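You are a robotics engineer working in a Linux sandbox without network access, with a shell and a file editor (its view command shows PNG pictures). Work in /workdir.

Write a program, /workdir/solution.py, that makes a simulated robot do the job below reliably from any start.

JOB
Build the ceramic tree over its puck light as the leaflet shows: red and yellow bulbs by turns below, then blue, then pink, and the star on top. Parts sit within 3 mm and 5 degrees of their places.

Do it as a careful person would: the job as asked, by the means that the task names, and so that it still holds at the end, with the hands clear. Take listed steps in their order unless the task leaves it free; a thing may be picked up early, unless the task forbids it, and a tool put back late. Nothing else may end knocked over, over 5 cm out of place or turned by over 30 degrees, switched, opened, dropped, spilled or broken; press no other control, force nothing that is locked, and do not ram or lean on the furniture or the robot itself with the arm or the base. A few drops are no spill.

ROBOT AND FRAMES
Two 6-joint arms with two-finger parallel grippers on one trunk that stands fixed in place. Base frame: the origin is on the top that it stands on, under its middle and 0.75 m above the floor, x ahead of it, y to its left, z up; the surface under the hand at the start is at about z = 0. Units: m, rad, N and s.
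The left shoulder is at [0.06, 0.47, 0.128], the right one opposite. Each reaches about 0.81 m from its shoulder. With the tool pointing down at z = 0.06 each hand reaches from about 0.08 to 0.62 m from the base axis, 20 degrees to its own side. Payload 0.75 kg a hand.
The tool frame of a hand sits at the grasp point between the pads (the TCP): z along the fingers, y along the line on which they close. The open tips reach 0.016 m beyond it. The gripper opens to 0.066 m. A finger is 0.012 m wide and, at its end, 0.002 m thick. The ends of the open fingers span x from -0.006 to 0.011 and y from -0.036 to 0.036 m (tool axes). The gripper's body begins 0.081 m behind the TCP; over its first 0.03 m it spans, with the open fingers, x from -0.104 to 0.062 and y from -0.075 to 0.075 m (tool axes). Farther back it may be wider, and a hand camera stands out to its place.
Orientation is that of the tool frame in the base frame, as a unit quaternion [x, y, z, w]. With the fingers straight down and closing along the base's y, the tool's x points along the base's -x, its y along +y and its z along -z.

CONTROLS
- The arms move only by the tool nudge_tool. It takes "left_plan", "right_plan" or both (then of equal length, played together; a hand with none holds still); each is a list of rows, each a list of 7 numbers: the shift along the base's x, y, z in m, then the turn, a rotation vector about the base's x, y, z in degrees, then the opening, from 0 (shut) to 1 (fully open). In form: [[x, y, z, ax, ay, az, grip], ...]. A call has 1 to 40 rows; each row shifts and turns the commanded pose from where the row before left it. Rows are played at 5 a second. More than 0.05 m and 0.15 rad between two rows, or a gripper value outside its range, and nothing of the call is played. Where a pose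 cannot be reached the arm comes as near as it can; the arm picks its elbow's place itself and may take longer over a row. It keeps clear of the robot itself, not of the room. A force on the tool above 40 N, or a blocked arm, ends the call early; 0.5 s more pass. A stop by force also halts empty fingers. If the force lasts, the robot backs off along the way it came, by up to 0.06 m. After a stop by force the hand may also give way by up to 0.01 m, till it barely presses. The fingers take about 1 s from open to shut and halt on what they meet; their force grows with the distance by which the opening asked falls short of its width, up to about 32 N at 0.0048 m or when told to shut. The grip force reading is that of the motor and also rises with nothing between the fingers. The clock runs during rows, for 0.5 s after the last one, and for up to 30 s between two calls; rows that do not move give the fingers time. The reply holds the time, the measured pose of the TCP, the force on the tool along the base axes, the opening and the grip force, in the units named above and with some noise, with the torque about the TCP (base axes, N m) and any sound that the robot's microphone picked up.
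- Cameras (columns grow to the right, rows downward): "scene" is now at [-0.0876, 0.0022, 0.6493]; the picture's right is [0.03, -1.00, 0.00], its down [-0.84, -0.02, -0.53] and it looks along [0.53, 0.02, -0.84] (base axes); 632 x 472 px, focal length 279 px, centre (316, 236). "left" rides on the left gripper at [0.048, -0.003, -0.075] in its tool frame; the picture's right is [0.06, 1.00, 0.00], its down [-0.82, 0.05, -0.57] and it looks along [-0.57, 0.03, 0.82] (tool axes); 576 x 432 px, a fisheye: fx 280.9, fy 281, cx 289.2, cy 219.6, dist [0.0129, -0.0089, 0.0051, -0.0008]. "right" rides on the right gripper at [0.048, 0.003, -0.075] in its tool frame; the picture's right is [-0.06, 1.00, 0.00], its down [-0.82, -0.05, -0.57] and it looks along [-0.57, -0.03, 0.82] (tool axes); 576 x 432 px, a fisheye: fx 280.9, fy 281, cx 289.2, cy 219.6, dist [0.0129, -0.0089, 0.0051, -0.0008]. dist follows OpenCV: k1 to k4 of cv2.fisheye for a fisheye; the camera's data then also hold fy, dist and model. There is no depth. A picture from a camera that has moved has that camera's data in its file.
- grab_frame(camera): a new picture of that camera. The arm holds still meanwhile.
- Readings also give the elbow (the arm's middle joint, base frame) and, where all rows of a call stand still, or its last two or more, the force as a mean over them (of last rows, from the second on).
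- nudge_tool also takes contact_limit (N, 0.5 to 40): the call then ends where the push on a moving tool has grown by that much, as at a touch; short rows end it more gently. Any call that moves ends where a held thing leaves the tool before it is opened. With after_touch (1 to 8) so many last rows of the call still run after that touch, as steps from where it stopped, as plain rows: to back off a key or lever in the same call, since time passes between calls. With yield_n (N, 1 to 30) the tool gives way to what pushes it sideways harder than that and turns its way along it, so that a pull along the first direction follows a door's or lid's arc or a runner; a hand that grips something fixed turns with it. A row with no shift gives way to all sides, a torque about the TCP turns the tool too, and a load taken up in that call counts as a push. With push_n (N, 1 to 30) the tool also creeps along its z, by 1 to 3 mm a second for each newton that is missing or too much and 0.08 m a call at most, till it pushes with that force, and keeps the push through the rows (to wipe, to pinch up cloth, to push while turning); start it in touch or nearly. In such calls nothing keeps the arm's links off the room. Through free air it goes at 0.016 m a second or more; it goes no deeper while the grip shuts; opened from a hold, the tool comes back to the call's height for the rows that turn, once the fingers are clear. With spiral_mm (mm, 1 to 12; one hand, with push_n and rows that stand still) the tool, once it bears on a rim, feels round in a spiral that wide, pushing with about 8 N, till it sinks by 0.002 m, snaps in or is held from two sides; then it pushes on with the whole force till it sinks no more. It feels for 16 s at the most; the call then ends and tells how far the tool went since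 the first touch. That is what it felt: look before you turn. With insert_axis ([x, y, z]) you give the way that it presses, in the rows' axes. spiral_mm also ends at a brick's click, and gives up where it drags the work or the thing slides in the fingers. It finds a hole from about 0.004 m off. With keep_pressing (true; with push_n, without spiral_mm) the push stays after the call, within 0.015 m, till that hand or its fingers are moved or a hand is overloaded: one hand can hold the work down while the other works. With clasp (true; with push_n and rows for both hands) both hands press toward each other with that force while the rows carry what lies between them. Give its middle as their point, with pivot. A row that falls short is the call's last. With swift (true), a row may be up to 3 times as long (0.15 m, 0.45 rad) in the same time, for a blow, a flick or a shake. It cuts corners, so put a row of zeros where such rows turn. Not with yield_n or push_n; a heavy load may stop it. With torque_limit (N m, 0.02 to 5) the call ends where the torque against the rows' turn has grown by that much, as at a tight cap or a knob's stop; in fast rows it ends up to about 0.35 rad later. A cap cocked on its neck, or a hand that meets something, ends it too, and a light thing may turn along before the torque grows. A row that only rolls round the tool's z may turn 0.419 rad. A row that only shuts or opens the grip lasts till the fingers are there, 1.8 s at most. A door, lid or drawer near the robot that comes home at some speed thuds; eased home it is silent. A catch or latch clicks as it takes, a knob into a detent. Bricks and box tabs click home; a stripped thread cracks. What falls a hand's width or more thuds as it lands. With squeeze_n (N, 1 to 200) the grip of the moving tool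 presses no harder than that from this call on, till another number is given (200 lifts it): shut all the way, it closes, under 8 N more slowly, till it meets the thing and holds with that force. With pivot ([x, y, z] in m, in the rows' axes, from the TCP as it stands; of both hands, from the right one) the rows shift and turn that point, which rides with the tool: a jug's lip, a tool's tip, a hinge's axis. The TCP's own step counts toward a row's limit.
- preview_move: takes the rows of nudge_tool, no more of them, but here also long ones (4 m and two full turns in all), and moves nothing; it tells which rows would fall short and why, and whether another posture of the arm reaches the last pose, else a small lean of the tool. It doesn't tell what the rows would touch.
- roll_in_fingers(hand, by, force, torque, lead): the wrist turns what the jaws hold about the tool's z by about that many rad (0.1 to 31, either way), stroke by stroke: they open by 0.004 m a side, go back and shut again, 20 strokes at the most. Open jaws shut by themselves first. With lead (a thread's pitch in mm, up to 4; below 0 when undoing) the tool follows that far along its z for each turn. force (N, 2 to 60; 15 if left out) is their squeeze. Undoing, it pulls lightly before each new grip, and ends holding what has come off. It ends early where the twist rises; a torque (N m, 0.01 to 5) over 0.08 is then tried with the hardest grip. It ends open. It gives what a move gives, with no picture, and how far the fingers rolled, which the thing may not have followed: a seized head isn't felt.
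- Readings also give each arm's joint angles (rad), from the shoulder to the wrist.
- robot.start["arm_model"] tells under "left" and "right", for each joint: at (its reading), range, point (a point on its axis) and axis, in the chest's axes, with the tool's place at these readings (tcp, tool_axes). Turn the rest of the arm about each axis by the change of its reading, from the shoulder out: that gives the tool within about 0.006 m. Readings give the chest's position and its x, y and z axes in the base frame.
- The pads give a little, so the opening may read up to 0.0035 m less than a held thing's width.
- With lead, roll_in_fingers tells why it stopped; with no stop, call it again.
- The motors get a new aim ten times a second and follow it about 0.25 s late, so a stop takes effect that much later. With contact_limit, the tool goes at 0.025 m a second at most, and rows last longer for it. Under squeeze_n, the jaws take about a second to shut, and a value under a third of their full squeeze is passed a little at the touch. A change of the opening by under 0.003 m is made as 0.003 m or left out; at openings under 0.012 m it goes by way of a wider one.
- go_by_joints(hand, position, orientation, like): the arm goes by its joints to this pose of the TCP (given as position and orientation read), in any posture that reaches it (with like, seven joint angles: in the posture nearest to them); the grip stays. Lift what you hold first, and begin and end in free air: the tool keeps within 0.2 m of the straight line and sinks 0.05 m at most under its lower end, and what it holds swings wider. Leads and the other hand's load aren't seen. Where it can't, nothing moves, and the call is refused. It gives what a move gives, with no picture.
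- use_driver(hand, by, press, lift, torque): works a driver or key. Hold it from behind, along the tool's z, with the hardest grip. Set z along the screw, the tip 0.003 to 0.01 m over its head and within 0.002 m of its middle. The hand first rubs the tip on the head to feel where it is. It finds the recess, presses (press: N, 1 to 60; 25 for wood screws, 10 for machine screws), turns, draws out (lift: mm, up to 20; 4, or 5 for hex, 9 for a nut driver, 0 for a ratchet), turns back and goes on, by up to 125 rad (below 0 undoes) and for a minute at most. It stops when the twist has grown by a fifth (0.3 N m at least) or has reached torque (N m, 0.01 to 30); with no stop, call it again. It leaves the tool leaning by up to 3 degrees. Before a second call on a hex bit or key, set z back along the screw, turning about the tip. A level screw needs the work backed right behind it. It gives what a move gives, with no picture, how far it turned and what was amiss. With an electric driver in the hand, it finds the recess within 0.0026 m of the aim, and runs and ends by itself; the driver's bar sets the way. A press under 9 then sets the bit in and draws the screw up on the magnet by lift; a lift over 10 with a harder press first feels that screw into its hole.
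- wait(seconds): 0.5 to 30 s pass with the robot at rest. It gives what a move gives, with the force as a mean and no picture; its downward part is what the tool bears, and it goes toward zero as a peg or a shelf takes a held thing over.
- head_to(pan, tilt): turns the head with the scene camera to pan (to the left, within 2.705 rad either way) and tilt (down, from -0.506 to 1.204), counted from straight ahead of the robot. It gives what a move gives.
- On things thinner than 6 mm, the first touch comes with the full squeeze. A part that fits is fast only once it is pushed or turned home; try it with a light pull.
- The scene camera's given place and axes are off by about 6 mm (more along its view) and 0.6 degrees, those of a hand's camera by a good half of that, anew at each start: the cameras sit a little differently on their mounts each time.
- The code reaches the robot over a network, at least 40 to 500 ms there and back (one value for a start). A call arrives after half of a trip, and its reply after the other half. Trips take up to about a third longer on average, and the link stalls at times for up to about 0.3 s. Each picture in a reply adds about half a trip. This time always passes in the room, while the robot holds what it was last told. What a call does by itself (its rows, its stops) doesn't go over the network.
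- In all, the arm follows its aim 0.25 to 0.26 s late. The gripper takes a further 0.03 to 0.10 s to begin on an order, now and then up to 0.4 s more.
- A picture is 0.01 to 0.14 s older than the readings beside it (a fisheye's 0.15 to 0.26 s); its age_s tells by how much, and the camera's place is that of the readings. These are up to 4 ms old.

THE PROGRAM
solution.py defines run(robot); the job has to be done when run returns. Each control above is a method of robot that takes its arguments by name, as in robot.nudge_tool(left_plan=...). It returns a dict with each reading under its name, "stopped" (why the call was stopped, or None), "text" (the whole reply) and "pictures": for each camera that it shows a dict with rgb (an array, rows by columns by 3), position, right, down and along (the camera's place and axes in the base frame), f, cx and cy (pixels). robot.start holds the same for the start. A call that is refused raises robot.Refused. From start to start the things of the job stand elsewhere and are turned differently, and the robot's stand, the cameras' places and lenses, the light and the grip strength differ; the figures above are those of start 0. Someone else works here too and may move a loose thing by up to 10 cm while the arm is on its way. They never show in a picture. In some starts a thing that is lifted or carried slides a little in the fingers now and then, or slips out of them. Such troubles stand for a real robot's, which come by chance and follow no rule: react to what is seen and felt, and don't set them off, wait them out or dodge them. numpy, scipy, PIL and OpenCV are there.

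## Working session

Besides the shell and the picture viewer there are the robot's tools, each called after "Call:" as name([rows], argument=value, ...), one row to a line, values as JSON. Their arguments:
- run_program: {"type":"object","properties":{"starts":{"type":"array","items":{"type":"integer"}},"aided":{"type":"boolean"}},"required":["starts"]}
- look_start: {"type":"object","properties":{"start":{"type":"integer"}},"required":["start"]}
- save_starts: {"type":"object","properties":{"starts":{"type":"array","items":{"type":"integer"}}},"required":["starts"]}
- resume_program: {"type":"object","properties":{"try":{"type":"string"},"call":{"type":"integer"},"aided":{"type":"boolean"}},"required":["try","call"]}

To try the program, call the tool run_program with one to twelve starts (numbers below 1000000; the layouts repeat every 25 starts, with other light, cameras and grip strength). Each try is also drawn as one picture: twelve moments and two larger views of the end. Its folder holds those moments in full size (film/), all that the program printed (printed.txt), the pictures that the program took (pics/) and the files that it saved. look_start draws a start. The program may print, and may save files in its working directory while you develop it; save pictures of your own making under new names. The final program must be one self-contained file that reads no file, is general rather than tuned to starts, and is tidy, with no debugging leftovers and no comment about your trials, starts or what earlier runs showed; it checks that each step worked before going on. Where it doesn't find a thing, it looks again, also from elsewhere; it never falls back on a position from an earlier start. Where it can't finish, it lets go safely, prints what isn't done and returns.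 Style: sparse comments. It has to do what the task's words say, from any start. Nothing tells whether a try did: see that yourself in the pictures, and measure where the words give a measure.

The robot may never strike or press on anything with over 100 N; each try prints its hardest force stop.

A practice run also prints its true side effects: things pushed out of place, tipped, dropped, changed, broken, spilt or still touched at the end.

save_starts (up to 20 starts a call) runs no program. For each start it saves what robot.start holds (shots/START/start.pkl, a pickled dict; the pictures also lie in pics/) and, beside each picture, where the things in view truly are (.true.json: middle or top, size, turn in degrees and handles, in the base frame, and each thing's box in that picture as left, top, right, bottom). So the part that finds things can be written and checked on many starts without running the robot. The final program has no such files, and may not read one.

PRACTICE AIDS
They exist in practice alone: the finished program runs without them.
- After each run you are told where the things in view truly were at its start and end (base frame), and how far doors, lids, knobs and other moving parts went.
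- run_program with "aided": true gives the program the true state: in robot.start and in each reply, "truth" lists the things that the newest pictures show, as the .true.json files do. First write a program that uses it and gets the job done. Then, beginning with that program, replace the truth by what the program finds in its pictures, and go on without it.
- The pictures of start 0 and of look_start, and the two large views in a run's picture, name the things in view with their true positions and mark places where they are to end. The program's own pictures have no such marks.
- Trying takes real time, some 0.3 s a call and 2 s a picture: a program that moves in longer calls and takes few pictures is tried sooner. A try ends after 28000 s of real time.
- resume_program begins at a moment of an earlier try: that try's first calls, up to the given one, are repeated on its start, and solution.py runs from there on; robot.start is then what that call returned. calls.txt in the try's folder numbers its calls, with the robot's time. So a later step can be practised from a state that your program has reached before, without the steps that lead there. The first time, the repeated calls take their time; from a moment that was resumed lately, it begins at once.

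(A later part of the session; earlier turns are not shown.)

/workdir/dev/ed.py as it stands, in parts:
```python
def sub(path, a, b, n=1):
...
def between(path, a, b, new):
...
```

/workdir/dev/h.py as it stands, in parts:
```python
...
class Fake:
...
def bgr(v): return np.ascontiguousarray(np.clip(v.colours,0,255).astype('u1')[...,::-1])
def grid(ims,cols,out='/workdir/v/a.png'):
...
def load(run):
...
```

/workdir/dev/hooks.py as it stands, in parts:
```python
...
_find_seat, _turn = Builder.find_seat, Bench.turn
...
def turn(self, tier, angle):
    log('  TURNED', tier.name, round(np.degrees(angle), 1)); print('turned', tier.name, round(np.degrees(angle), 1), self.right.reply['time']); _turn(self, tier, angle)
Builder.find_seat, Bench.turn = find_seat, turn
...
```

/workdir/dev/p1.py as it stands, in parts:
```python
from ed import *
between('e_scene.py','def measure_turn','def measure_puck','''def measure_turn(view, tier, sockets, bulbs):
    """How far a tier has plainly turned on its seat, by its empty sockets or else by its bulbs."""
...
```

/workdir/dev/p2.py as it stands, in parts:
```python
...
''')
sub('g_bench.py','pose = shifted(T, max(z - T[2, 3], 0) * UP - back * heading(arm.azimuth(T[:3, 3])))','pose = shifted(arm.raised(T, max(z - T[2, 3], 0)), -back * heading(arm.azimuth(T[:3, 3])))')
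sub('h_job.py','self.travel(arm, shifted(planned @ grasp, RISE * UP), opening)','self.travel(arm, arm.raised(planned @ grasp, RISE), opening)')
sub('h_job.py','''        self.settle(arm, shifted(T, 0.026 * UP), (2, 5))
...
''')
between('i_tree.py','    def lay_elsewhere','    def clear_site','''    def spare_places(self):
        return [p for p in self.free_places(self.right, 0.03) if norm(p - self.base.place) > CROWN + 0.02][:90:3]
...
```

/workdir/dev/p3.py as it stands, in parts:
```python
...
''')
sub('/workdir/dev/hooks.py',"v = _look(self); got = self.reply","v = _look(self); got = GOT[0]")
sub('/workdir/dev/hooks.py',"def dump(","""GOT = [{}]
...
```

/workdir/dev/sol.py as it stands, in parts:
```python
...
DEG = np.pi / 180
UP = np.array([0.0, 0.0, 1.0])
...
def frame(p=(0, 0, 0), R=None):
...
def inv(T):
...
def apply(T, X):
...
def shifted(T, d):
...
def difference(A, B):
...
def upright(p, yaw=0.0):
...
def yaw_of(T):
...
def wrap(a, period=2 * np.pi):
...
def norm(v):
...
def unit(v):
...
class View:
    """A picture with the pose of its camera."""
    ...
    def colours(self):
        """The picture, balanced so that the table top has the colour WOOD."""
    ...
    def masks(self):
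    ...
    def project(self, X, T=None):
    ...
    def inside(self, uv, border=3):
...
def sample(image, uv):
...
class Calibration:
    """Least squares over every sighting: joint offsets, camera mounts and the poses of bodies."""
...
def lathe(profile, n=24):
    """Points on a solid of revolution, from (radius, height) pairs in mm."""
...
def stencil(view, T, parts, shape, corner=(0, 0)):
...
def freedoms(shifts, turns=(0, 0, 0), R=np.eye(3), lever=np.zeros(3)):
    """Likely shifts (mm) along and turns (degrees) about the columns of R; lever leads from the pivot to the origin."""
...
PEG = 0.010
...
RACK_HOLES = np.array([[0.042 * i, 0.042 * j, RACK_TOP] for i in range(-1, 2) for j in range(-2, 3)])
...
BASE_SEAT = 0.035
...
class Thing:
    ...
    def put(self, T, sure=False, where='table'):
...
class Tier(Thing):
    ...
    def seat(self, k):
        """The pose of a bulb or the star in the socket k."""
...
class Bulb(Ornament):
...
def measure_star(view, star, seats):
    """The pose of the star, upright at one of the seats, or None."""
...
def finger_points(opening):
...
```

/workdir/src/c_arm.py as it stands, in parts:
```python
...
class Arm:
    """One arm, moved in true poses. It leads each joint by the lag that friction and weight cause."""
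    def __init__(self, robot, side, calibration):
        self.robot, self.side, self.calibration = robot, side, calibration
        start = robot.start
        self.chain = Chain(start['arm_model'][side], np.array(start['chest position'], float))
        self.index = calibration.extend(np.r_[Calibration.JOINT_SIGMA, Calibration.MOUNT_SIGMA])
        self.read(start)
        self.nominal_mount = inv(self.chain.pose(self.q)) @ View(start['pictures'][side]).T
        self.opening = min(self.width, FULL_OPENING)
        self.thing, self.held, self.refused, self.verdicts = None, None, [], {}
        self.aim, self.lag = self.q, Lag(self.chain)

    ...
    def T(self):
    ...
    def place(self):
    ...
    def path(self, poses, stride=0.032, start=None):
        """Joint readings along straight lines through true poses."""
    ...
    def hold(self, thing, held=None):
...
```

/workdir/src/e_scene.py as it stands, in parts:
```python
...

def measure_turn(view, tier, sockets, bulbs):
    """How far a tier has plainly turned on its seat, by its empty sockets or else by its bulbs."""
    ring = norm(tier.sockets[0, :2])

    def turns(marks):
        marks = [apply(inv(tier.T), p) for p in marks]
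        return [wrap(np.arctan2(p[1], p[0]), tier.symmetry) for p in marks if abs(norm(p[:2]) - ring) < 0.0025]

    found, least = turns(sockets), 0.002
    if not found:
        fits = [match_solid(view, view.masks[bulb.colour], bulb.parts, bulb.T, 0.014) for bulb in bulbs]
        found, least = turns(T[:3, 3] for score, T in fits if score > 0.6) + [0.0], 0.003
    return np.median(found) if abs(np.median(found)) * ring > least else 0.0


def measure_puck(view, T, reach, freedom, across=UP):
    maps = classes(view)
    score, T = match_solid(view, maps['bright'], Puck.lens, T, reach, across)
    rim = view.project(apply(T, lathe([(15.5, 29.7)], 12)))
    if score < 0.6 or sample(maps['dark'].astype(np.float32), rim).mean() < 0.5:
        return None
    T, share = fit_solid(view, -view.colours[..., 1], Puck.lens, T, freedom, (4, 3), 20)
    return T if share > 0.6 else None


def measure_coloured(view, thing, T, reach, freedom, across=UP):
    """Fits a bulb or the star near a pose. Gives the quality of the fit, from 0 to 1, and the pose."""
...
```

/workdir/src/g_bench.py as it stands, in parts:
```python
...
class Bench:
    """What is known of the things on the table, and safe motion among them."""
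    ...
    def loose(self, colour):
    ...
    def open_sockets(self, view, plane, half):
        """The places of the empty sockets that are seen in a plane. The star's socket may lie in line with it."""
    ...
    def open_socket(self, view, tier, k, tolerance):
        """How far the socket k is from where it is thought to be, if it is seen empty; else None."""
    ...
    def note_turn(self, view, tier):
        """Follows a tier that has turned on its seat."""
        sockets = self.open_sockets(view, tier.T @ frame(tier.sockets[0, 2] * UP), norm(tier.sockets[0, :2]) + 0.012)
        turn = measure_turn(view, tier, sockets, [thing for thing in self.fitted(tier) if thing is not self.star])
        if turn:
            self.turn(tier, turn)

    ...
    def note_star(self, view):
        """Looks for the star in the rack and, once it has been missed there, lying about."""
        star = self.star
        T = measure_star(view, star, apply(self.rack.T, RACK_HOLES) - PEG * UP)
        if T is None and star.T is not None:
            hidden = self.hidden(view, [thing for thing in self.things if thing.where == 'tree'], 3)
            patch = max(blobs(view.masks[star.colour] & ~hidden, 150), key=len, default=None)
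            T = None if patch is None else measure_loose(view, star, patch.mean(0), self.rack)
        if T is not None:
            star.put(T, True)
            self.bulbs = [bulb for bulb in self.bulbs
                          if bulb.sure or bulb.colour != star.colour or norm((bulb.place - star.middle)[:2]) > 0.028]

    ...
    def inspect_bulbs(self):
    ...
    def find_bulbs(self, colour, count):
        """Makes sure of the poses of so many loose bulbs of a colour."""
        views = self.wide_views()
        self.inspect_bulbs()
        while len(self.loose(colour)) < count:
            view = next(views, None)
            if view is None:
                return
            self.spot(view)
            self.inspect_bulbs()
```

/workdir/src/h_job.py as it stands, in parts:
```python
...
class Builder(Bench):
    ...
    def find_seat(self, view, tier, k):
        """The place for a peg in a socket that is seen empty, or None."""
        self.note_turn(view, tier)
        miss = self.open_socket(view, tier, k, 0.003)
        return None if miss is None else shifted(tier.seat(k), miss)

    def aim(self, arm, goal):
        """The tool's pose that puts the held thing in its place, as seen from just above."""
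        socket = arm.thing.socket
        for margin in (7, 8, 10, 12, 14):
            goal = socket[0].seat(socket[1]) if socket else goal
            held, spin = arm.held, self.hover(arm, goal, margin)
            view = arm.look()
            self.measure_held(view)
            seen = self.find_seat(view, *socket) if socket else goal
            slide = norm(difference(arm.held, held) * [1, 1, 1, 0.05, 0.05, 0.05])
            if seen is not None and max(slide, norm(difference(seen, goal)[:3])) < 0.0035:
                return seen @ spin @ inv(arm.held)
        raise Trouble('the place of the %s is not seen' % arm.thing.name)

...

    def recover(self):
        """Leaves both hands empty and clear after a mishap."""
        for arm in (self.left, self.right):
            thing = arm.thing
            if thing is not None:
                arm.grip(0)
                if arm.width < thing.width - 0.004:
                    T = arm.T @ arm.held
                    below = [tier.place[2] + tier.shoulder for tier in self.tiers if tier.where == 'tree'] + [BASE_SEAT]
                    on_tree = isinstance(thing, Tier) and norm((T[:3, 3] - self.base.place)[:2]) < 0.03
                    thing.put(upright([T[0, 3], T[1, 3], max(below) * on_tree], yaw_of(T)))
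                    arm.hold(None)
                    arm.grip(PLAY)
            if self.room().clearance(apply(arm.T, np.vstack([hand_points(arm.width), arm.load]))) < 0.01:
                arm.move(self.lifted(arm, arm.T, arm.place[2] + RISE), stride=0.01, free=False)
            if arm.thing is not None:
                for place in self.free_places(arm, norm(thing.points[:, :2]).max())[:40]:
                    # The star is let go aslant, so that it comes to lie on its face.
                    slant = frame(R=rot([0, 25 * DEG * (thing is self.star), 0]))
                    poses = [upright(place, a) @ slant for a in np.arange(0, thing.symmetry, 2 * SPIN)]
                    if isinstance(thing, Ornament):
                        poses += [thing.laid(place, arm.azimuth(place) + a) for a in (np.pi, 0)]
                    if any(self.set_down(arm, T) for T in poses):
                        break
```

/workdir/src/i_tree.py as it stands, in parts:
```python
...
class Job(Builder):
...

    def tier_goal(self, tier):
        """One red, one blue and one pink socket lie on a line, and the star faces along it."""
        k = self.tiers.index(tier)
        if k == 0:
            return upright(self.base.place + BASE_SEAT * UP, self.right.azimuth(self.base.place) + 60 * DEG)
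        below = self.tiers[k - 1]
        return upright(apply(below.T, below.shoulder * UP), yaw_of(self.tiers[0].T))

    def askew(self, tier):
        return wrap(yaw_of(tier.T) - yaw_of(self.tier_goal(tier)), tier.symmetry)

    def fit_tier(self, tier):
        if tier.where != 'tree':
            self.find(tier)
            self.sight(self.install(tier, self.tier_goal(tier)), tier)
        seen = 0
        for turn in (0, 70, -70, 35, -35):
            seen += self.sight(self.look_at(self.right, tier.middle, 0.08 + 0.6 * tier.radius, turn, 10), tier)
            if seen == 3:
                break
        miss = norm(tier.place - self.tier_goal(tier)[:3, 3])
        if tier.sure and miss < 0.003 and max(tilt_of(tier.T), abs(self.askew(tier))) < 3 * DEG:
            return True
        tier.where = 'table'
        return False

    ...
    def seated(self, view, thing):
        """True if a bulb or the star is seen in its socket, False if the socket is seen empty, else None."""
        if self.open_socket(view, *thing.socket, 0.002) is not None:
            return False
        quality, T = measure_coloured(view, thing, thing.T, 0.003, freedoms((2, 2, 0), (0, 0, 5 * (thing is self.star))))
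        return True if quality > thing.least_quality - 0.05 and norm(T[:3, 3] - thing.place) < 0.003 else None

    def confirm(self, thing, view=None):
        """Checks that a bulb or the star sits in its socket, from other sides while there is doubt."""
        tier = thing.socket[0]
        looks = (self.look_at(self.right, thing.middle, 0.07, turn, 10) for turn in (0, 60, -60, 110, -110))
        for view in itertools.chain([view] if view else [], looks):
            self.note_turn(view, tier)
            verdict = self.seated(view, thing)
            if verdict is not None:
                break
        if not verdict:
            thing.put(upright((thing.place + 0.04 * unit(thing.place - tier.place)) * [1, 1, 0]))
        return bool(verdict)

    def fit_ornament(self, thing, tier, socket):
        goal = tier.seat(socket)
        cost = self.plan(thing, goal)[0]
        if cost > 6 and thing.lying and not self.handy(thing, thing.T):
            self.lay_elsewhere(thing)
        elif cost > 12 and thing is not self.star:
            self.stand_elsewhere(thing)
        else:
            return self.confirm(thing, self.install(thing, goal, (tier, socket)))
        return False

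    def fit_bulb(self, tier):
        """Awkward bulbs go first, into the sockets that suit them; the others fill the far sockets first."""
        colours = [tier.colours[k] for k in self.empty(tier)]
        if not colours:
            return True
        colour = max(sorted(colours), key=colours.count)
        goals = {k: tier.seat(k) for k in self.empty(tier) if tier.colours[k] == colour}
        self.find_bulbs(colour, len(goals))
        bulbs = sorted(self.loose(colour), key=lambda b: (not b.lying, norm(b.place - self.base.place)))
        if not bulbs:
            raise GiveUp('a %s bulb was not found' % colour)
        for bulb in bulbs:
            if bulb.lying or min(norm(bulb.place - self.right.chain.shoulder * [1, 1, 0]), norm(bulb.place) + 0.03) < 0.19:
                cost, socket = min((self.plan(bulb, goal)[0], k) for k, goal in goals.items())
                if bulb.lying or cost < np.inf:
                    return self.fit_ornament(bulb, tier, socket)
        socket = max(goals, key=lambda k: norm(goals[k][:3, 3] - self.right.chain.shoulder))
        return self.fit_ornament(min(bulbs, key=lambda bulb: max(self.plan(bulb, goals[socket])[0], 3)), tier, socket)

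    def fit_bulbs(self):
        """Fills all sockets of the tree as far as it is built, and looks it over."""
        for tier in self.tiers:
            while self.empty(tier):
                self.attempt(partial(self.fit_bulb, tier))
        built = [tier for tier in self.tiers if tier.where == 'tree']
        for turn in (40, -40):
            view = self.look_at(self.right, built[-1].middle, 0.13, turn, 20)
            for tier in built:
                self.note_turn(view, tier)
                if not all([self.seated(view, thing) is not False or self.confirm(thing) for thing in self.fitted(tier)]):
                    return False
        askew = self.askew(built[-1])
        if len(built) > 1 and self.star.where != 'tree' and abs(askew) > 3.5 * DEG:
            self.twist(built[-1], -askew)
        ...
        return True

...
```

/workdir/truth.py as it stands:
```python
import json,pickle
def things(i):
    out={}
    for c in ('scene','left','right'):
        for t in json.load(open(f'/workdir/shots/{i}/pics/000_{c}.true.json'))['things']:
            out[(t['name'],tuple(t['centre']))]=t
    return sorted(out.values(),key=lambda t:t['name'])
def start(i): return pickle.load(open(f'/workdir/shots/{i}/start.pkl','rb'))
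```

```bash
cd /workdir && for r in runs/025_start* runs/020_start{3,5,6,8,9,10}; do echo $r $(grep "fit star" $r/log.txt | tail -3 | awk '{print $3, $NF, $(NF-1)}' | tr '\n' '|'); done; cd dev; cat > t55.py <<'EOF'
from h import *
import sys
for run in sys.argv[1:]:
    V,X=load(run); last={}
    for v in V:
        for t in v.truth or []:
            if 'bulb' not in t['name']: last[t['name']]=t
    print(run,{k[:6]:(t['yaw'],t['tilt']) for k,t in last.items()}, {n[:5]:round(np.degrees(yaw_of(T)),1) for n,w,s,T in X['things'] if 'tier' in n or 'star' in n})
EOF
python3 t55.py 025_start{12,13,21,22,6,7,14}
```

```text
runs/025_start12 0.71 -1.4] -0.|0.73 -0.4] -0.|0.73 -0.1] -0.|
runs/025_start13 0.76 0.1] 0.|0.74 -0.1] -0.|0.76 0.2] -0.|
runs/025_start14 0.8 -1.5] 0.|0.72 ] -0.|0.71 -0.2] 0.|
runs/025_start21 0.73 -0.3] -0.|0.74 0.1] -0.|0.71 0.1] 0.|
runs/025_start22 0.8 -1.9] 0.|0.74 -0.1] -0.|0.74 -0.3] 0.|
runs/025_start4
runs/025_start6 0.79 -1.1] 0.|0.74 0.6] 0.|0.73 0.7] 0.|
runs/025_start7 0.78 -1.1] -0.|0.74 0.3] -0.|0.71 0.7] 0.|
runs/020_start3 0.75 -0.5] -0.|0.76 -1.2] 0.|0.8 -0.5] 0.|
runs/020_start5 0.78 0.1] -0.|0.7 -0.1] -0.|0.76 0.4] -0.|
runs/020_start6 0.76 ] 17.|0.74 3.2] 0.|0.72 3.2] 0.|
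runs/020_start8 0.79 -0.4] 0.|0.73 ] -0.|0.77 0.3] 0.|
runs/020_start9 0.79 0.5] -0.|0.73 -0.3] -0.|0.76 0.7] -0.|
runs/020_start10 0.76 0.4] 0.|0.74 0.1] 0.|0.75 ] 0.|
025_start12 {'puck l': (-25.0, 0), 'large ': (-94.0, 0), 'medium': (-118.0, 0), 'small ': (24.0, 0), 'tree b': (-90.0, 0)} {'large': np.float64(116.0), 'mediu': np.float64(118.2), 'small': np.float64(115.9), 'star': np.float64(115.9)}
025_start13 {'puck l': (121.0, 0), 'large ': (-157.0, 0), 'medium': (-122.0, 0), 'small ': (-94.0, 0), 'tree s': (-90.0, 0), 'tree b': (-90.0, 0), 'leafle': (-84.0, 0)} {'large': np.float64(113.5), 'mediu': np.float64(113.4), 'small': np.float64(113.5), 'star': np.float64(113.5)}
025_start21 {'puck l': (-3.0, 0), 'large ': (149.0, 0), 'medium': (-116.0, 0), 'small ': (-91.0, 0), 'leafle': (-89.0, 0), 'tree b': (-90.0, 0), 'tree s': (-90.0, 0)} {'large': np.float64(118.7), 'mediu': np.float64(118.8), 'small': np.float64(117.6), 'star': np.float64(117.6)}
025_start22 {'puck l': (90.0, 0), 'large ': (87.0, 0), 'medium': (-119.0, 0), 'small ': (146.0, 0), 'tree s': (-90.0, 0), 'tree b': (-90.0, 0)} {'large': np.float64(118.3), 'mediu': np.float64(115.8), 'small': np.float64(118.0), 'star': np.float64(118.0)}
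025_start6 {'puck l': (173.0, 0), 'large ': (-32.0, 0), 'medium': (-117.0, 0), 'small ': (28.0, 0), 'tree b': (-90.0, 0), 'leafle': (90.0, 0), 'tree s': (-90.0, 0)} {'large': np.float64(117.6), 'mediu': np.float64(117.2), 'small': np.float64(117.7), 'star': np.float64(117.7)}
025_start7 {'puck l': (-10.0, 0), 'large ': (-91.0, 0), 'medium': (29.0, 0), 'small ': (-92.0, 0), 'tree s': (-90.0, 0), 'tree b': (-90.0, 0)} {'large': np.float64(119.2), 'mediu': np.float64(119.0), 'small': np.float64(117.9), 'star': np.float64(117.9)}
025_start14 {'puck l': (121.0, 0), 'large ': (90.0, 0), 'medium': (-116.0, 0), 'small ': (-91.0, 0), 'tree s': (-90.0, 0), 'tree b': (-90.0, 0), 'leafle': (90.0, 0)} {'large': np.float64(118.3), 'mediu': np.float64(117.7), 'small': np.float64(118.4), 'star': np.float64(118.4)}
```

View /workdir/runs/025_start12/film.png

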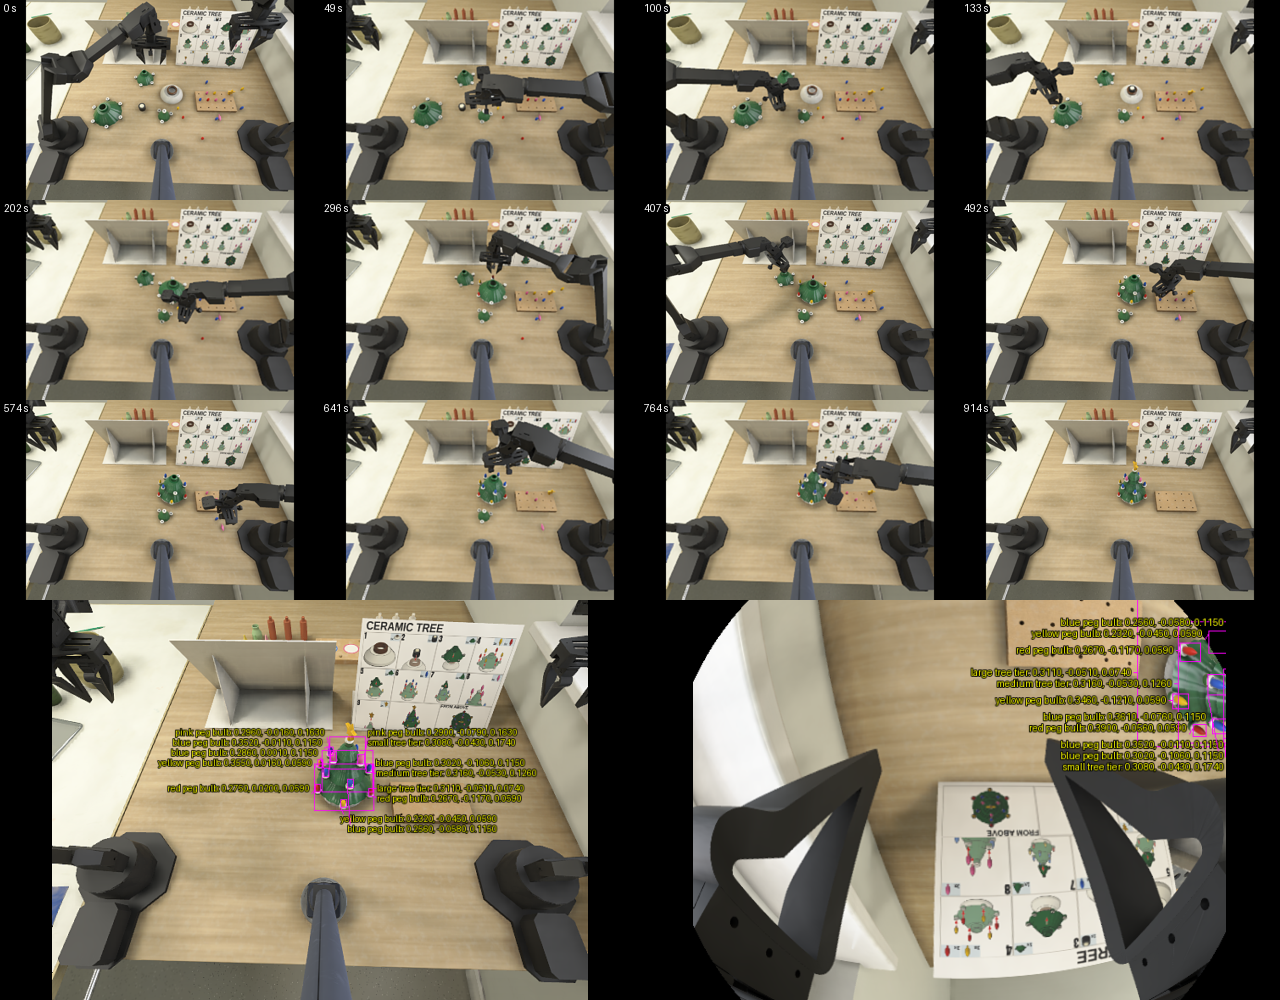

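```bash
cd /workdir && ls runs/025_start12 runs/025_start12/film; python3 -c "
import json
for x in json.load(open('shots/0/pics/000_scene.true.json'))[:3]: print(x)
" 2>/dev/null || ls shots/0 shots/0/pics
```

```text
runs/025_start12:
calls.txt
film
film.png
log.txt
pics
printed.txt
solution.py
views.pkl

runs/025_start12/film:
00_0s.png
01_49s.png
02_100s.png
03_133s.png
04_202s.png
05_296s.png
06_407s.png
07_492s.png
08_574s.png
09_641s.png
10_764s.png
11_914s.png
shots/0:
pics
start.pkl

shots/0/pics:
000_left.json
000_left.png
000_left.true.json
000_right.json
000_right.png
000_right.true.json
000_scene.json
000_scene.png
000_scene.true.json
```

```bash
cd /workdir/dev && cat > t56.py <<'EOF'
from h import *
import glob,os
for run in sorted(glob.glob('/workdir/runs/0[12][0-9]_*')):
    if not os.path.exists(run+'/views.pkl'): continue
    V,X=pickle.load(open(run+'/views.pkl','rb')); last={}
    for v in V:
        for t in v.get('truth') or []:
            if t['name'].startswith(('tree b','leaf','bulb r','tree s')) or 'rack' in t['name']: last.setdefault(t['name'],t['yaw'])
    if last: print(os.path.basename(run),last)
EOF
python3 t56.py | awk '{k=$1; sub(/.*_/,"",k); a[k]=$0} END{for(k in a) print a[k]}'; ls ../runs/005_start0/pics | wc -l; ls ../v
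```

```text
020_start3 {'tree star': -90.0, 'leaflet': -90.0, 'tree base': -90.0, 'bulb rack': -90.0}
025_start4 {'tree star': -90.0, 'bulb rack': -90.0, 'leaflet': -94.0, 'tree base': -90.0}
020_start5 {'tree star': -90.0}
025_start6 {'tree base': -90.0, 'bulb rack': -90.0, 'leaflet': -92.0, 'tree star': -90.0}
025_start7 {'tree star': -90.0, 'bulb rack': -90.0, 'tree base': -90.0}
020_start10 {'tree star': -90.0}
020_start8 {'tree star': -90.0, 'leaflet': -82.0, 'bulb rack': -90.0, 'tree base': -90.0}
025_start12 {'tree base': -90.0}
020_start9 {'tree star': -90.0, 'tree base': -90.0, 'bulb rack': -90.0, 'leaflet': -99.0}
025_start21 {'leaflet': 90.0, 'bulb rack': -90.0, 'tree base': -90.0, 'tree star': -90.0}
025_start13 {'tree star': -90.0, 'tree base': -90.0, 'bulb rack': -90.0, 'leaflet': -84.0}
025_start22 {'tree star': -90.0, 'tree base': -90.0, 'bulb rack': -90.0}
025_start14 {'tree star': -90.0, 'bulb rack': -90.0, 'tree base': -90.0, 'leaflet': -82.0}
66
a.png
b.png
c.png
top0.png
top1.png
top2.png
```

```bash
cd /workdir/dev && cat > t57.py <<'EOF'
from h import *
import glob,json
# best close view of the leaflet's last picture, rectified
V,X=load('025_start12')
best=[]
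for run in ('025_start12','025_start14','025_start7'):
    V,X=load(run)
    for n,v in enumerate(V):
        for t in v.truth or []:
            if t['name'].startswith('leaf'): L=t
    s=View(start(int(run.split('start')[1]))['pictures']['scene'])
    p=np.array([0.545,-0.31,0.045])
    for n,v in enumerate(V):
        uv=v.project(p)
        if v.inside(uv,60): best.append((norm(p-v.eye),run,n,v))
best.sort(key=lambda t:t[0]); ims=[]
for d,run,n,v in best[:6]:
    im=np.ascontiguousarray(np.rot90(bgr(v),2)); cv2.putText(im,'%s %d'%(run,n),(5,25),0,0.7,(0,0,255),2); ims.append(im)
grid(ims,3)
EOF
python3 t57.py
```

```text
(no output)
```

View /workdir/v/a.png

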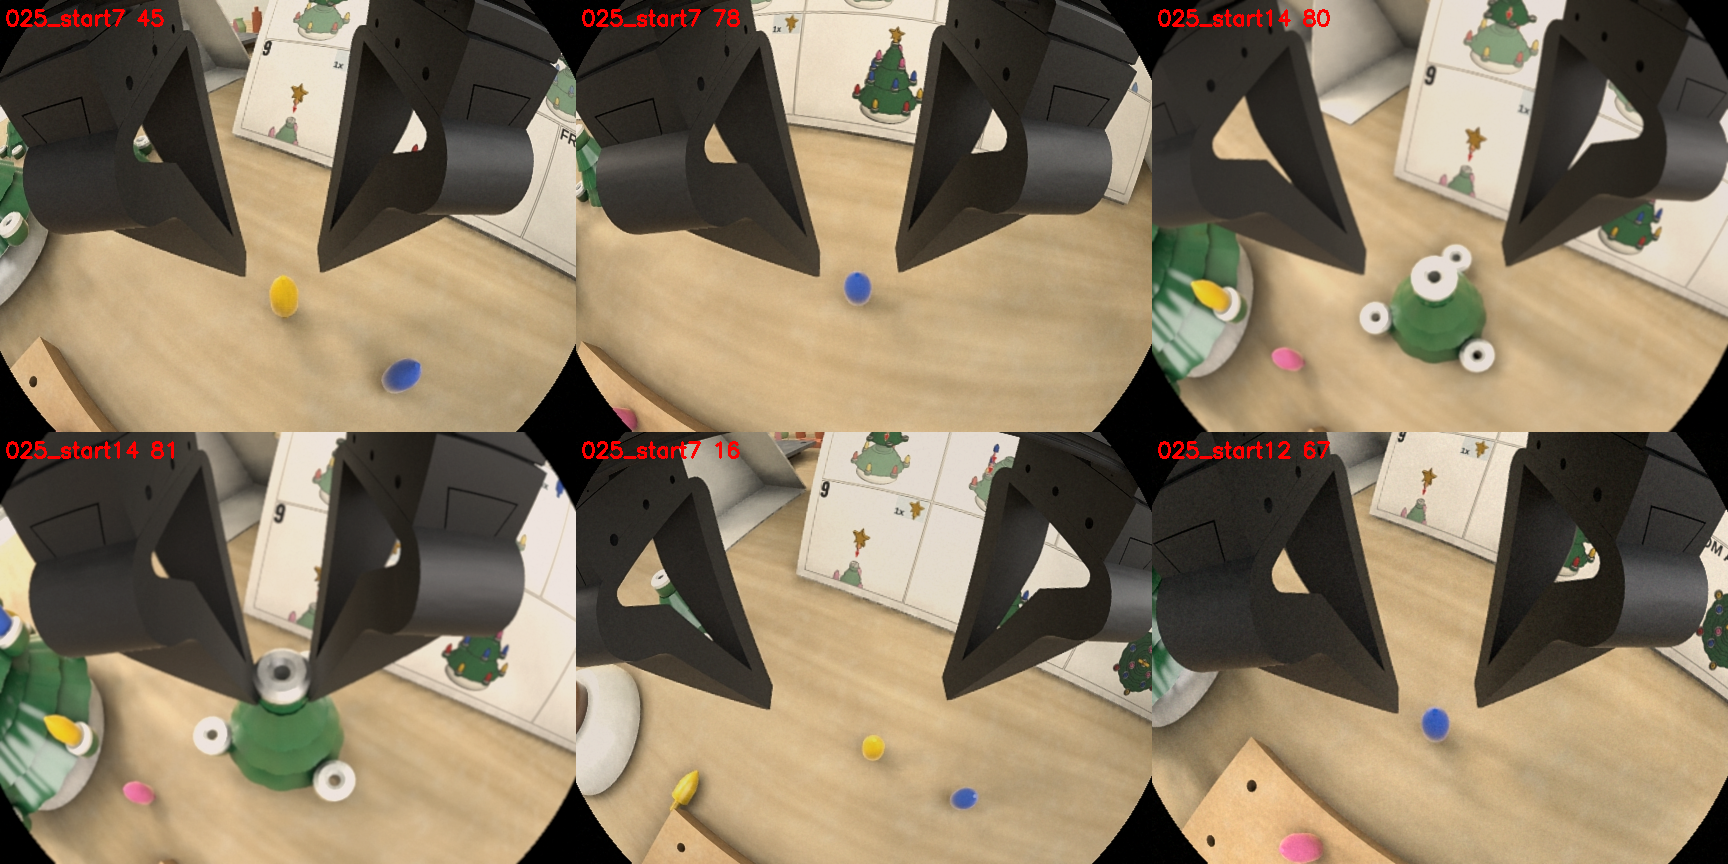

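```bash
cd /workdir/dev && cat > t58.py <<'EOF'
from h import *
import glob,json
best=[]
for f in glob.glob('/workdir/runs/00[1-6]_start0/pics/*.json'):
    if 'true' in f or 'scene' in f: continue
    j=json.load(open(f)); j['rgb']=cv2.imread(f[:-4]+'png')[...,::-1]; v=View(j); p=np.array([0.56,-0.37,0.04]); uv=v.project(p)
    hid=stencil(v,v.T@inv(Arm(Fake(start(0)),'right',Calibration()).nominal_mount),finger_points(0.066),(432,576))
    if v.inside(uv,30) and not sample(hid,uv[None])[0]: best.append((norm(p-v.eye),f,v,uv))
best.sort(key=lambda t:t[0]); print([(round(b[0],2),b[1][14:]) for b in best[:4]])
grid([np.ascontiguousarray(np.rot90(cv2.resize(b[2].rgb[...,::-1],None,fx=1.4,fy=1.4,interpolation=cv2.INTER_CUBIC),2)) for b in best[:2]],2)
EOF
python3 t58.py
```

```text
[(np.float64(0.19), '005_start0/pics/005_right.json'), (np.float64(0.2), '005_start0/pics/010_right.json'), (np.float64(0.25), '005_start0/pics/015_right.json'), (np.float64(0.29), '005_start0/pics/012_right.json')]
```

View /workdir/v/a.png

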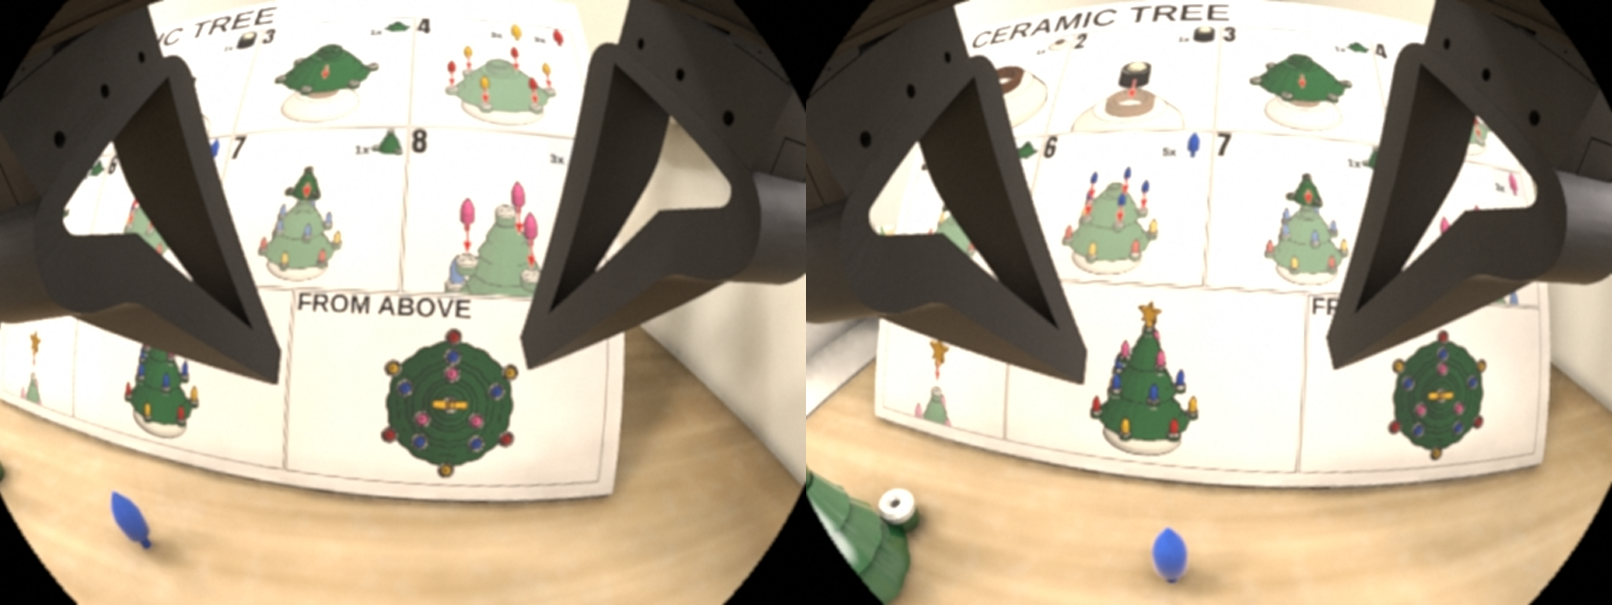

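```bash
cd /workdir/dev && cat > p5.py <<'EOF'
from ed import *
between('e_scene.py','def measure_turn','def measure_puck','''def measure_turn(view, tier, holes, bulbs):
    """How far a tier has plainly turned on its seat, by the holes of its empty sockets and by its bulbs."""
    ring, flat = norm(tier.sockets[0, :2]), np.array([1, 1j, 0])
    holes, sockets = apply(inv(tier.T), holes) @ flat, tier.sockets @ flat
    turns = np.arange(-30, 31) * tier.symmetry / 60
    poses = [tier.T @ upright((0, 0, 0), turn) for turn in turns]
    misses = np.abs(holes[:, None, None] - np.exp(1j * turns)[:, None] * sockets)
    votes = 1.5 * np.clip(1.5 - misses.min(2) / 0.003, 0, 1).sum(0) + 0.6 * (np.abs(turns) * ring < 0.003)
    for bulb in bulbs:
        core = apply(inv(tier.T) @ bulb.T, lathe([(4.5, 16), (4.5, 23), (2.5, 30)], 8))
        votes += sample(view.masks[bulb.colour].astype(np.float32), view.project([apply(T, core) for T in poses])).mean(1)
    k = ndimage.uniform_filter1d(votes, 3).argmax()
    pairs = [(holes[i], sockets[j]) for i, j in np.argwhere(misses[:, k] < 0.0045)]
    for bulb in bulbs:
        quality, T = measure_coloured(view, bulb, poses[k] @ inv(tier.T) @ bulb.T, 0.003, freedoms((2, 2, 0)))
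        if quality > 0.55:
            pairs.append((apply(inv(tier.T), T[:3, 3]) @ flat, sockets[bulb.socket[1]]))
    if not pairs:
        return 0.0
    # The camera's place may be a little off too, so a shift is fitted along with the turn.
    seen, model = np.array(pairs).T * [[np.exp(-1j * turns[k])], [1]]
    A, miss = np.c_[1j * model, 1 + 0 * model, 1j + 0 * model] / 0.0007, (seen - model) / 0.0007
    covariance = np.linalg.inv((A.conj().T @ A).real + np.diag([0, 1, 1]) / 0.0015 ** 2)
    turn = turns[k] + covariance[0] @ (A.conj().T @ miss).real
    return turn if abs(turn) > 2 * np.sqrt(covariance[0, 0]) else 0.0


''')
sub('g_bench.py','''        sockets = self.open_sockets(view, tier.T @ frame(tier.sockets[0, 2] * UP), norm(tier.sockets[0, :2]) + 0.012)
        turn = measure_turn(view, tier, sockets,''','''        holes = self.open_sockets(view, tier.T @ frame(tier.sockets[0, 2] * UP), norm(tier.sockets[0, :2]) + 0.012)
        turn = measure_turn(view, tier, holes,''')
sub('h_job.py','self.open_socket(view, tier, k, 0.003)','self.open_socket(view, tier, k, 0.0045)')
sub('h_job.py','if seen is not None and max(slide, norm(difference(seen, goal)[:3])) < 0.0035:','if seen is not None and slide < 0.0035 and norm(difference(seen, goal)[:3]) < 0.005:')
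between('i_tree.py','    def tier_goal','    def fit_tier','''    def tier_goal(self, tier):
        """As in the leaflet's view from above, a red, a blue and a pink socket lie straight behind the tree's axis."""
        k = self.tiers.index(tier)
        if k == 0:
            return frame(self.base.place + BASE_SEAT * UP)
        below = self.tiers[k - 1]
        return upright(apply(below.T, below.shoulder * UP), wrap(yaw_of(below.T), below.symmetry) / 2)

    def askew(self, tier):
        return wrap(yaw_of(tier.T) - yaw_of(self.tier_goal(tier)), tier.symmetry)

''')
sub('i_tree.py',"if len(built) > 1 and self.star.where != 'tree' and abs(askew) > 3.5 * DEG:","if self.star.where != 'tree' and abs(askew) > 2.8 * DEG:")
EOF
python3 p5.py; cd ..; ./build.sh; cd dev; python3 - <<'EOF'
import json,glob
for i in (24,23,5):
    for f in glob.glob(f'/workdir/shots/{i}/pics/*.true.json'):
        print(i,[(x['name'],x['yaw']) for x in json.load(open(f)) if x['name'].startswith(('tree b','bulb r','tree s'))] if isinstance(json.load(open(f)),list) else list(json.load(open(f)))[:3])
EOF
cat > t59.py <<'EOF'
"""new turn estimate against the truth, on logged views"""
from h import *
import sys
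class B(Bench):
    def __init__(s):
        s.tiers=Bench(Fake(start(0))).tiers
b=B(); R={}
for run in sys.argv[1:]:
    V,X=load(run); final={n:T for n,w,s,T in X['things'] if 'tier' in n and w=='tree'}
    tv=[{t['name']:t for t in v.truth or []} for v in V]
    for tier in b.tiers: tier.put(final.get(tier.name,frame([5,5,0])),True,'tree')
    for ti,tier in enumerate(b.tiers):
        if tier.name not in final: continue
        key=tier.name.replace(' ',' tree '); T0=final[tier.name]; errs=[]
        for n,v in enumerate(V):
            t=tv[n].get(key)
            if not t or t['centre'][2]<0.06 or v.side!='right' or not v.tag.startswith(('aim','install/fit_orn','look_at/fit_bulbs','look_at/<g')) or v.thing and 'tier' in v.thing: continue
            up=[x for x in v.truth if 'tier' in x['name'] and x['centre'][2]>t['centre'][2]+0.01]
            if up and 'fit_bulbs' not in v.tag: continue
            y=yaw_of(T0); y+=wrap((t['yaw']+90)*DEG-y,tier.symmetry); true=upright(T0[:3,3],y); out=[]
            for off in (0,6):
                tier.put(true@upright((0,0,0),-off*DEG),True,'tree'); bulbs=[]
                for x in v.truth:
                    if 'bulb' in x['name'] and 'rack' not in x['name'] and abs(x['centre'][2]-(0.059,0.115,0.163)[ti])<0.003:
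                        k=norm(apply(true,tier.sockets)[:,:2]-x['centre'][:2]).argmin(); u=Bulb(x['name'].split()[0]); u.socket=tier,k; u.put(tier.seat(k),True,'tree'); bulbs.append(u)
                holes=b.open_sockets(v,tier.T@frame(tier.sockets[0,2]*UP),norm(tier.sockets[0,:2])+0.012)
                out.append(np.degrees(measure_turn(v,tier,holes,bulbs)))
            errs.append('%s%s/%.0f'%(v.tag[0].upper() if 'fit_bulbs' not in v.tag else 'O','%.1f'%out[0] if out[0] else '0',out[1]))
        print(run[4:],tier.name[:3],' '.join(errs))
EOF
python3 t59.py 025_start{4,12,13,21,22}
```

```text
24 ['time_s', 'things']
24 ['time_s', 'things']
24 ['time_s', 'things']
23 ['time_s', 'things']
23 ['time_s', 'things']
23 ['time_s', 'things']
5 ['time_s', 'things']
5 ['time_s', 'things']
5 ['time_s', 'things']
start4 lar A0/7 A0/7 I1.2/7 A1.0/7 I0/7 A1.1/7 I0.9/7 A0/7 I1.5/7 A0/7 I0/0 A0/7 I0/7 O0/6 O0/6 O0/6 O0/6
start4 med A0/7 I0.8/7 A0/6 I0/6 A0/7 I0/6 A0/7 I0/6 A0/6 I0/6 O0/6 O0/6 L0/6 L0/6 L0/6 L0/7 L0/6
start12 lar A0/6 I0/6 A0/6 I0/6 A0/6 I0/6 A0/6 I0/6 A0/6 I0/6 A0/6 I0/6 O0/6 O0/6 O0/6 O0/6 O0/6 O0.8/7 O0/6 O0/6
start12 med A0/6 I0/5 A0/6 I0/6 A0/6 I0/7 L0/7 L0/7 A0/5 I0/7 A0/8 I0/6 O0/6 O0/7 O0/6 O0/7 O0/6 O0/6
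start12 sma A0/6 A0/6 I0/6 A0/0 I0/0 A0/6 I0/0 O0/7 O0/7 A0/6 I0/6 O0/6 O0/6
start13 lar A0/6 I0.8/7 A0.9/7 I0/7 A0/7 I0/7 A0/6 I0/6 A0/6 I0/6 A0/6 I0/7 O0.6/7 O0.6/7 O0/6 O1.1/7 O0/6 O1.0/7 O0/5 O1.1/7 O0/6 O0.9/7
start13 med A0/6 I0/7 A1.3/7 I0/6 A0/6 I0/6 A0/6 I0/6 O0/6 O0/6 O0/7 O0/6 O0/6 O0/6 O0/6 O0/6
start13 sma A0/6 A0/6 I0/6 A0/6 I1.4/7 A0/7 I0/10 O0/6 O0/7 O0/6 O0/6 A0/7 I0/7 O0/6 O0/7
start21 lar A0/6 I0/5 A-0.7/5 I0/6 A0/6 I0/6 A0/6 I0/6 A0/5 I0/6 A0/5 I0/6 O0/6 O-0.7/5 O0/5 O0/6 O0/5 O0/6 O0/5 O0/5 O0/5 O0/5
start21 med A0/6 I0/6 A0/5 I0/6 A0/6 I0/5 A0/6 I0/5 A0/5 A0/6 I0/6 O0/6 O0/6 O-0.8/5 O-0.8/5 O0/6 O0/6 O0/6 O0/6
start21 sma A0/6 I0/6 A0/0 I0/6 A0/6 I0/0 O0/0 O0/7 A0/5 I0/5 O0/0 O0/7
start22 lar A0/7 I0/7 A1.1/7 I0/6 A0/7 I0/8 A0/7 I0/7 A0/7 I0/7 A0/6 I0/7 O1.2/7 O1.1/7 O0/6 O1.1/7 O0/6 O0/7 O0/6 O0/7
start22 med A1.0/7 I0/7 A0/6 I0/6 A0/7 I0/7 A0/7 I1.2/7 A0/8 I0/7 O1.0/7 O1.1/7 O2.0/8 O0/7 O1.8/8 O0/7
start22 sma A0/8 I0/8 A0/7 I0/6 A0/7 I0/6 O0/6 O0/7 A0/7 I0/7 O0/6 O0/7
```

```bash
cd /workdir/dev && cat > p6.py <<'EOF'
from ed import *
sub('g_bench.py','''        """Looks for the star in the rack and, once it has been missed there, lying about."""
        star = self.star
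        T = measure_star(view, star, apply(self.rack.T, RACK_HOLES) - PEG * UP)
''','''        """Looks for the star in the rack and, once it has been missed there, on the tree or lying about."""
        star, top = self.star, self.tiers[-1]
        seats = list(apply(self.rack.T, RACK_HOLES) - PEG * UP) + [top.seat(3)[:3, 3]] * (top.where == 'tree')
        T = measure_star(view, star, seats)
''')
sub('h_job.py','''                    T = arm.T @ arm.held
                    below = [tier.place[2] + tier.shoulder for tier in self.tiers if tier.where == 'tree'] + [BASE_SEAT]
                    on_tree = isinstance(thing, Tier) and norm((T[:3, 3] - self.base.place)[:2]) < 0.03
                    thing.put(upright([T[0, 3], T[1, 3], max(below) * on_tree], yaw_of(T)))
                    arm.hold(None)
''','''                    thing.put(self.landing(thing, arm.T @ arm.held))
                    arm.hold(None)
''')
sub('h_job.py','''    def recover(self):''','''    def landing(self, thing, T):
        """Where to look first for a thing that was lost at the pose T."""
        tops = [BASE_SEAT] + [tier.place[2] + tier.shoulder for tier in self.tiers if tier.where == 'tree']
        on_tree = not isinstance(thing, Bulb) and norm((T[:3, 3] - self.base.place)[:2]) < 0.03
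        return upright([T[0, 3], T[1, 3], max(tops) * on_tree], yaw_of(T))

    def recover(self):''')
sub('i_tree.py','''        return True if quality > thing.least_quality - 0.05 and norm(T[:3, 3] - thing.place) < 0.003 else None
''','''        true = norm(difference(T, thing.T) * [1, 1, 1, 0, 0, 0.05]) < 0.003
        return True if true and quality > thing.least_quality - 0.05 else None
''')
sub('i_tree.py','''            thing.put(upright((thing.place + 0.04 * unit(thing.place - tier.place)) * [1, 1, 0]))
''','''            thing.put(self.landing(thing, shifted(thing.T, 0.04 * unit(thing.place - tier.place))))
''')
sub('i_tree.py','''        self.find_bulbs(colour, len(goals))
''','''        self.inspect_bulbs()
        if len(self.loose(colour)) < len(goals) and any(self.turns_up(tier, k) for k in goals):
            return True
        self.find_bulbs(colour, len(goals))
''')
sub('i_tree.py','''    def fit_ornament(''','''    def turns_up(self, tier, k):
        """Whether a missing bulb has dropped into the socket k."""
        bulb = Bulb(tier.colours[k])
        bulb.socket = tier, k
        bulb.put(tier.seat(k), True, 'tree')
        if self.confirm(bulb):
            self.bulbs.append(bulb)
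        return bulb in self.bulbs

    def fit_ornament(''')
sub('/workdir/dev/hooks.py',"print('turned', tier.name, round(np.degrees(angle), 1), self.right.reply['time']); _turn(self, tier, angle)","abs(angle) > 2.2 * DEG and print('turned', tier.name, round(np.degrees(angle), 1), self.right.reply['time']); _turn(self, tier, angle)")
EOF
python3 p6.py; cd ..; ./mk.sh dev/full.py && cd dev && (python3 dry2.py 17 24 5 & python3 dry2.py 18 23 16; wait)
```

```text
== start 18
The tree is built.
costly pin:3.21/10 pin:7.14/10
sim 670 s, cpu 29 s, views 95
== start 23
, in run
    job.attempt(steps[0][1])
    ~~~~~~~~~~~^^^^^^^^^^^^^
  File "/workdir/solution.py", line 2396, in attempt
    _attempt(self, logged)
    ~~~~~~~~^^^^^^^^^^^^^^
  File "/workdir/solution.py", line 2302, in attempt
    self.overview()
    ~~~~~~~~~~~~~^^
  File "/workdir/dev/dry2.py", line 35, in overview
    c=np.array(x['centre']); b=min([b for b in todo if b.colour in x['name']],key=lambda b:S.norm(b.place-c)); todo.remove(b)
                               ~~~^^^^^^^^^^^^^^^^^^^^^^^^^^^^^^^^^^^^^^^^^^^^^^^^^^^^^^^^^^^^^^^^^^^^^^^^^^^
ValueError: min() iterable argument is empty

costly 
sim 6 s, cpu 1 s, views 0
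== start 16
The tree is built.
costly 
sim 662 s, cpu 24 s, views 95
== start 17
The tree is built.
costly pin:3.14/10 pin:1.91/0
sim 653 s, cpu 29 s, views 95
== start 24
The tree is built.
costly 
sim 675 s, cpu 26 s, views 95
== start 5
The tree is built.
costly pin:3.17/10 pin:7.06/10
sim 667 s, cpu 30 s, views 95
```

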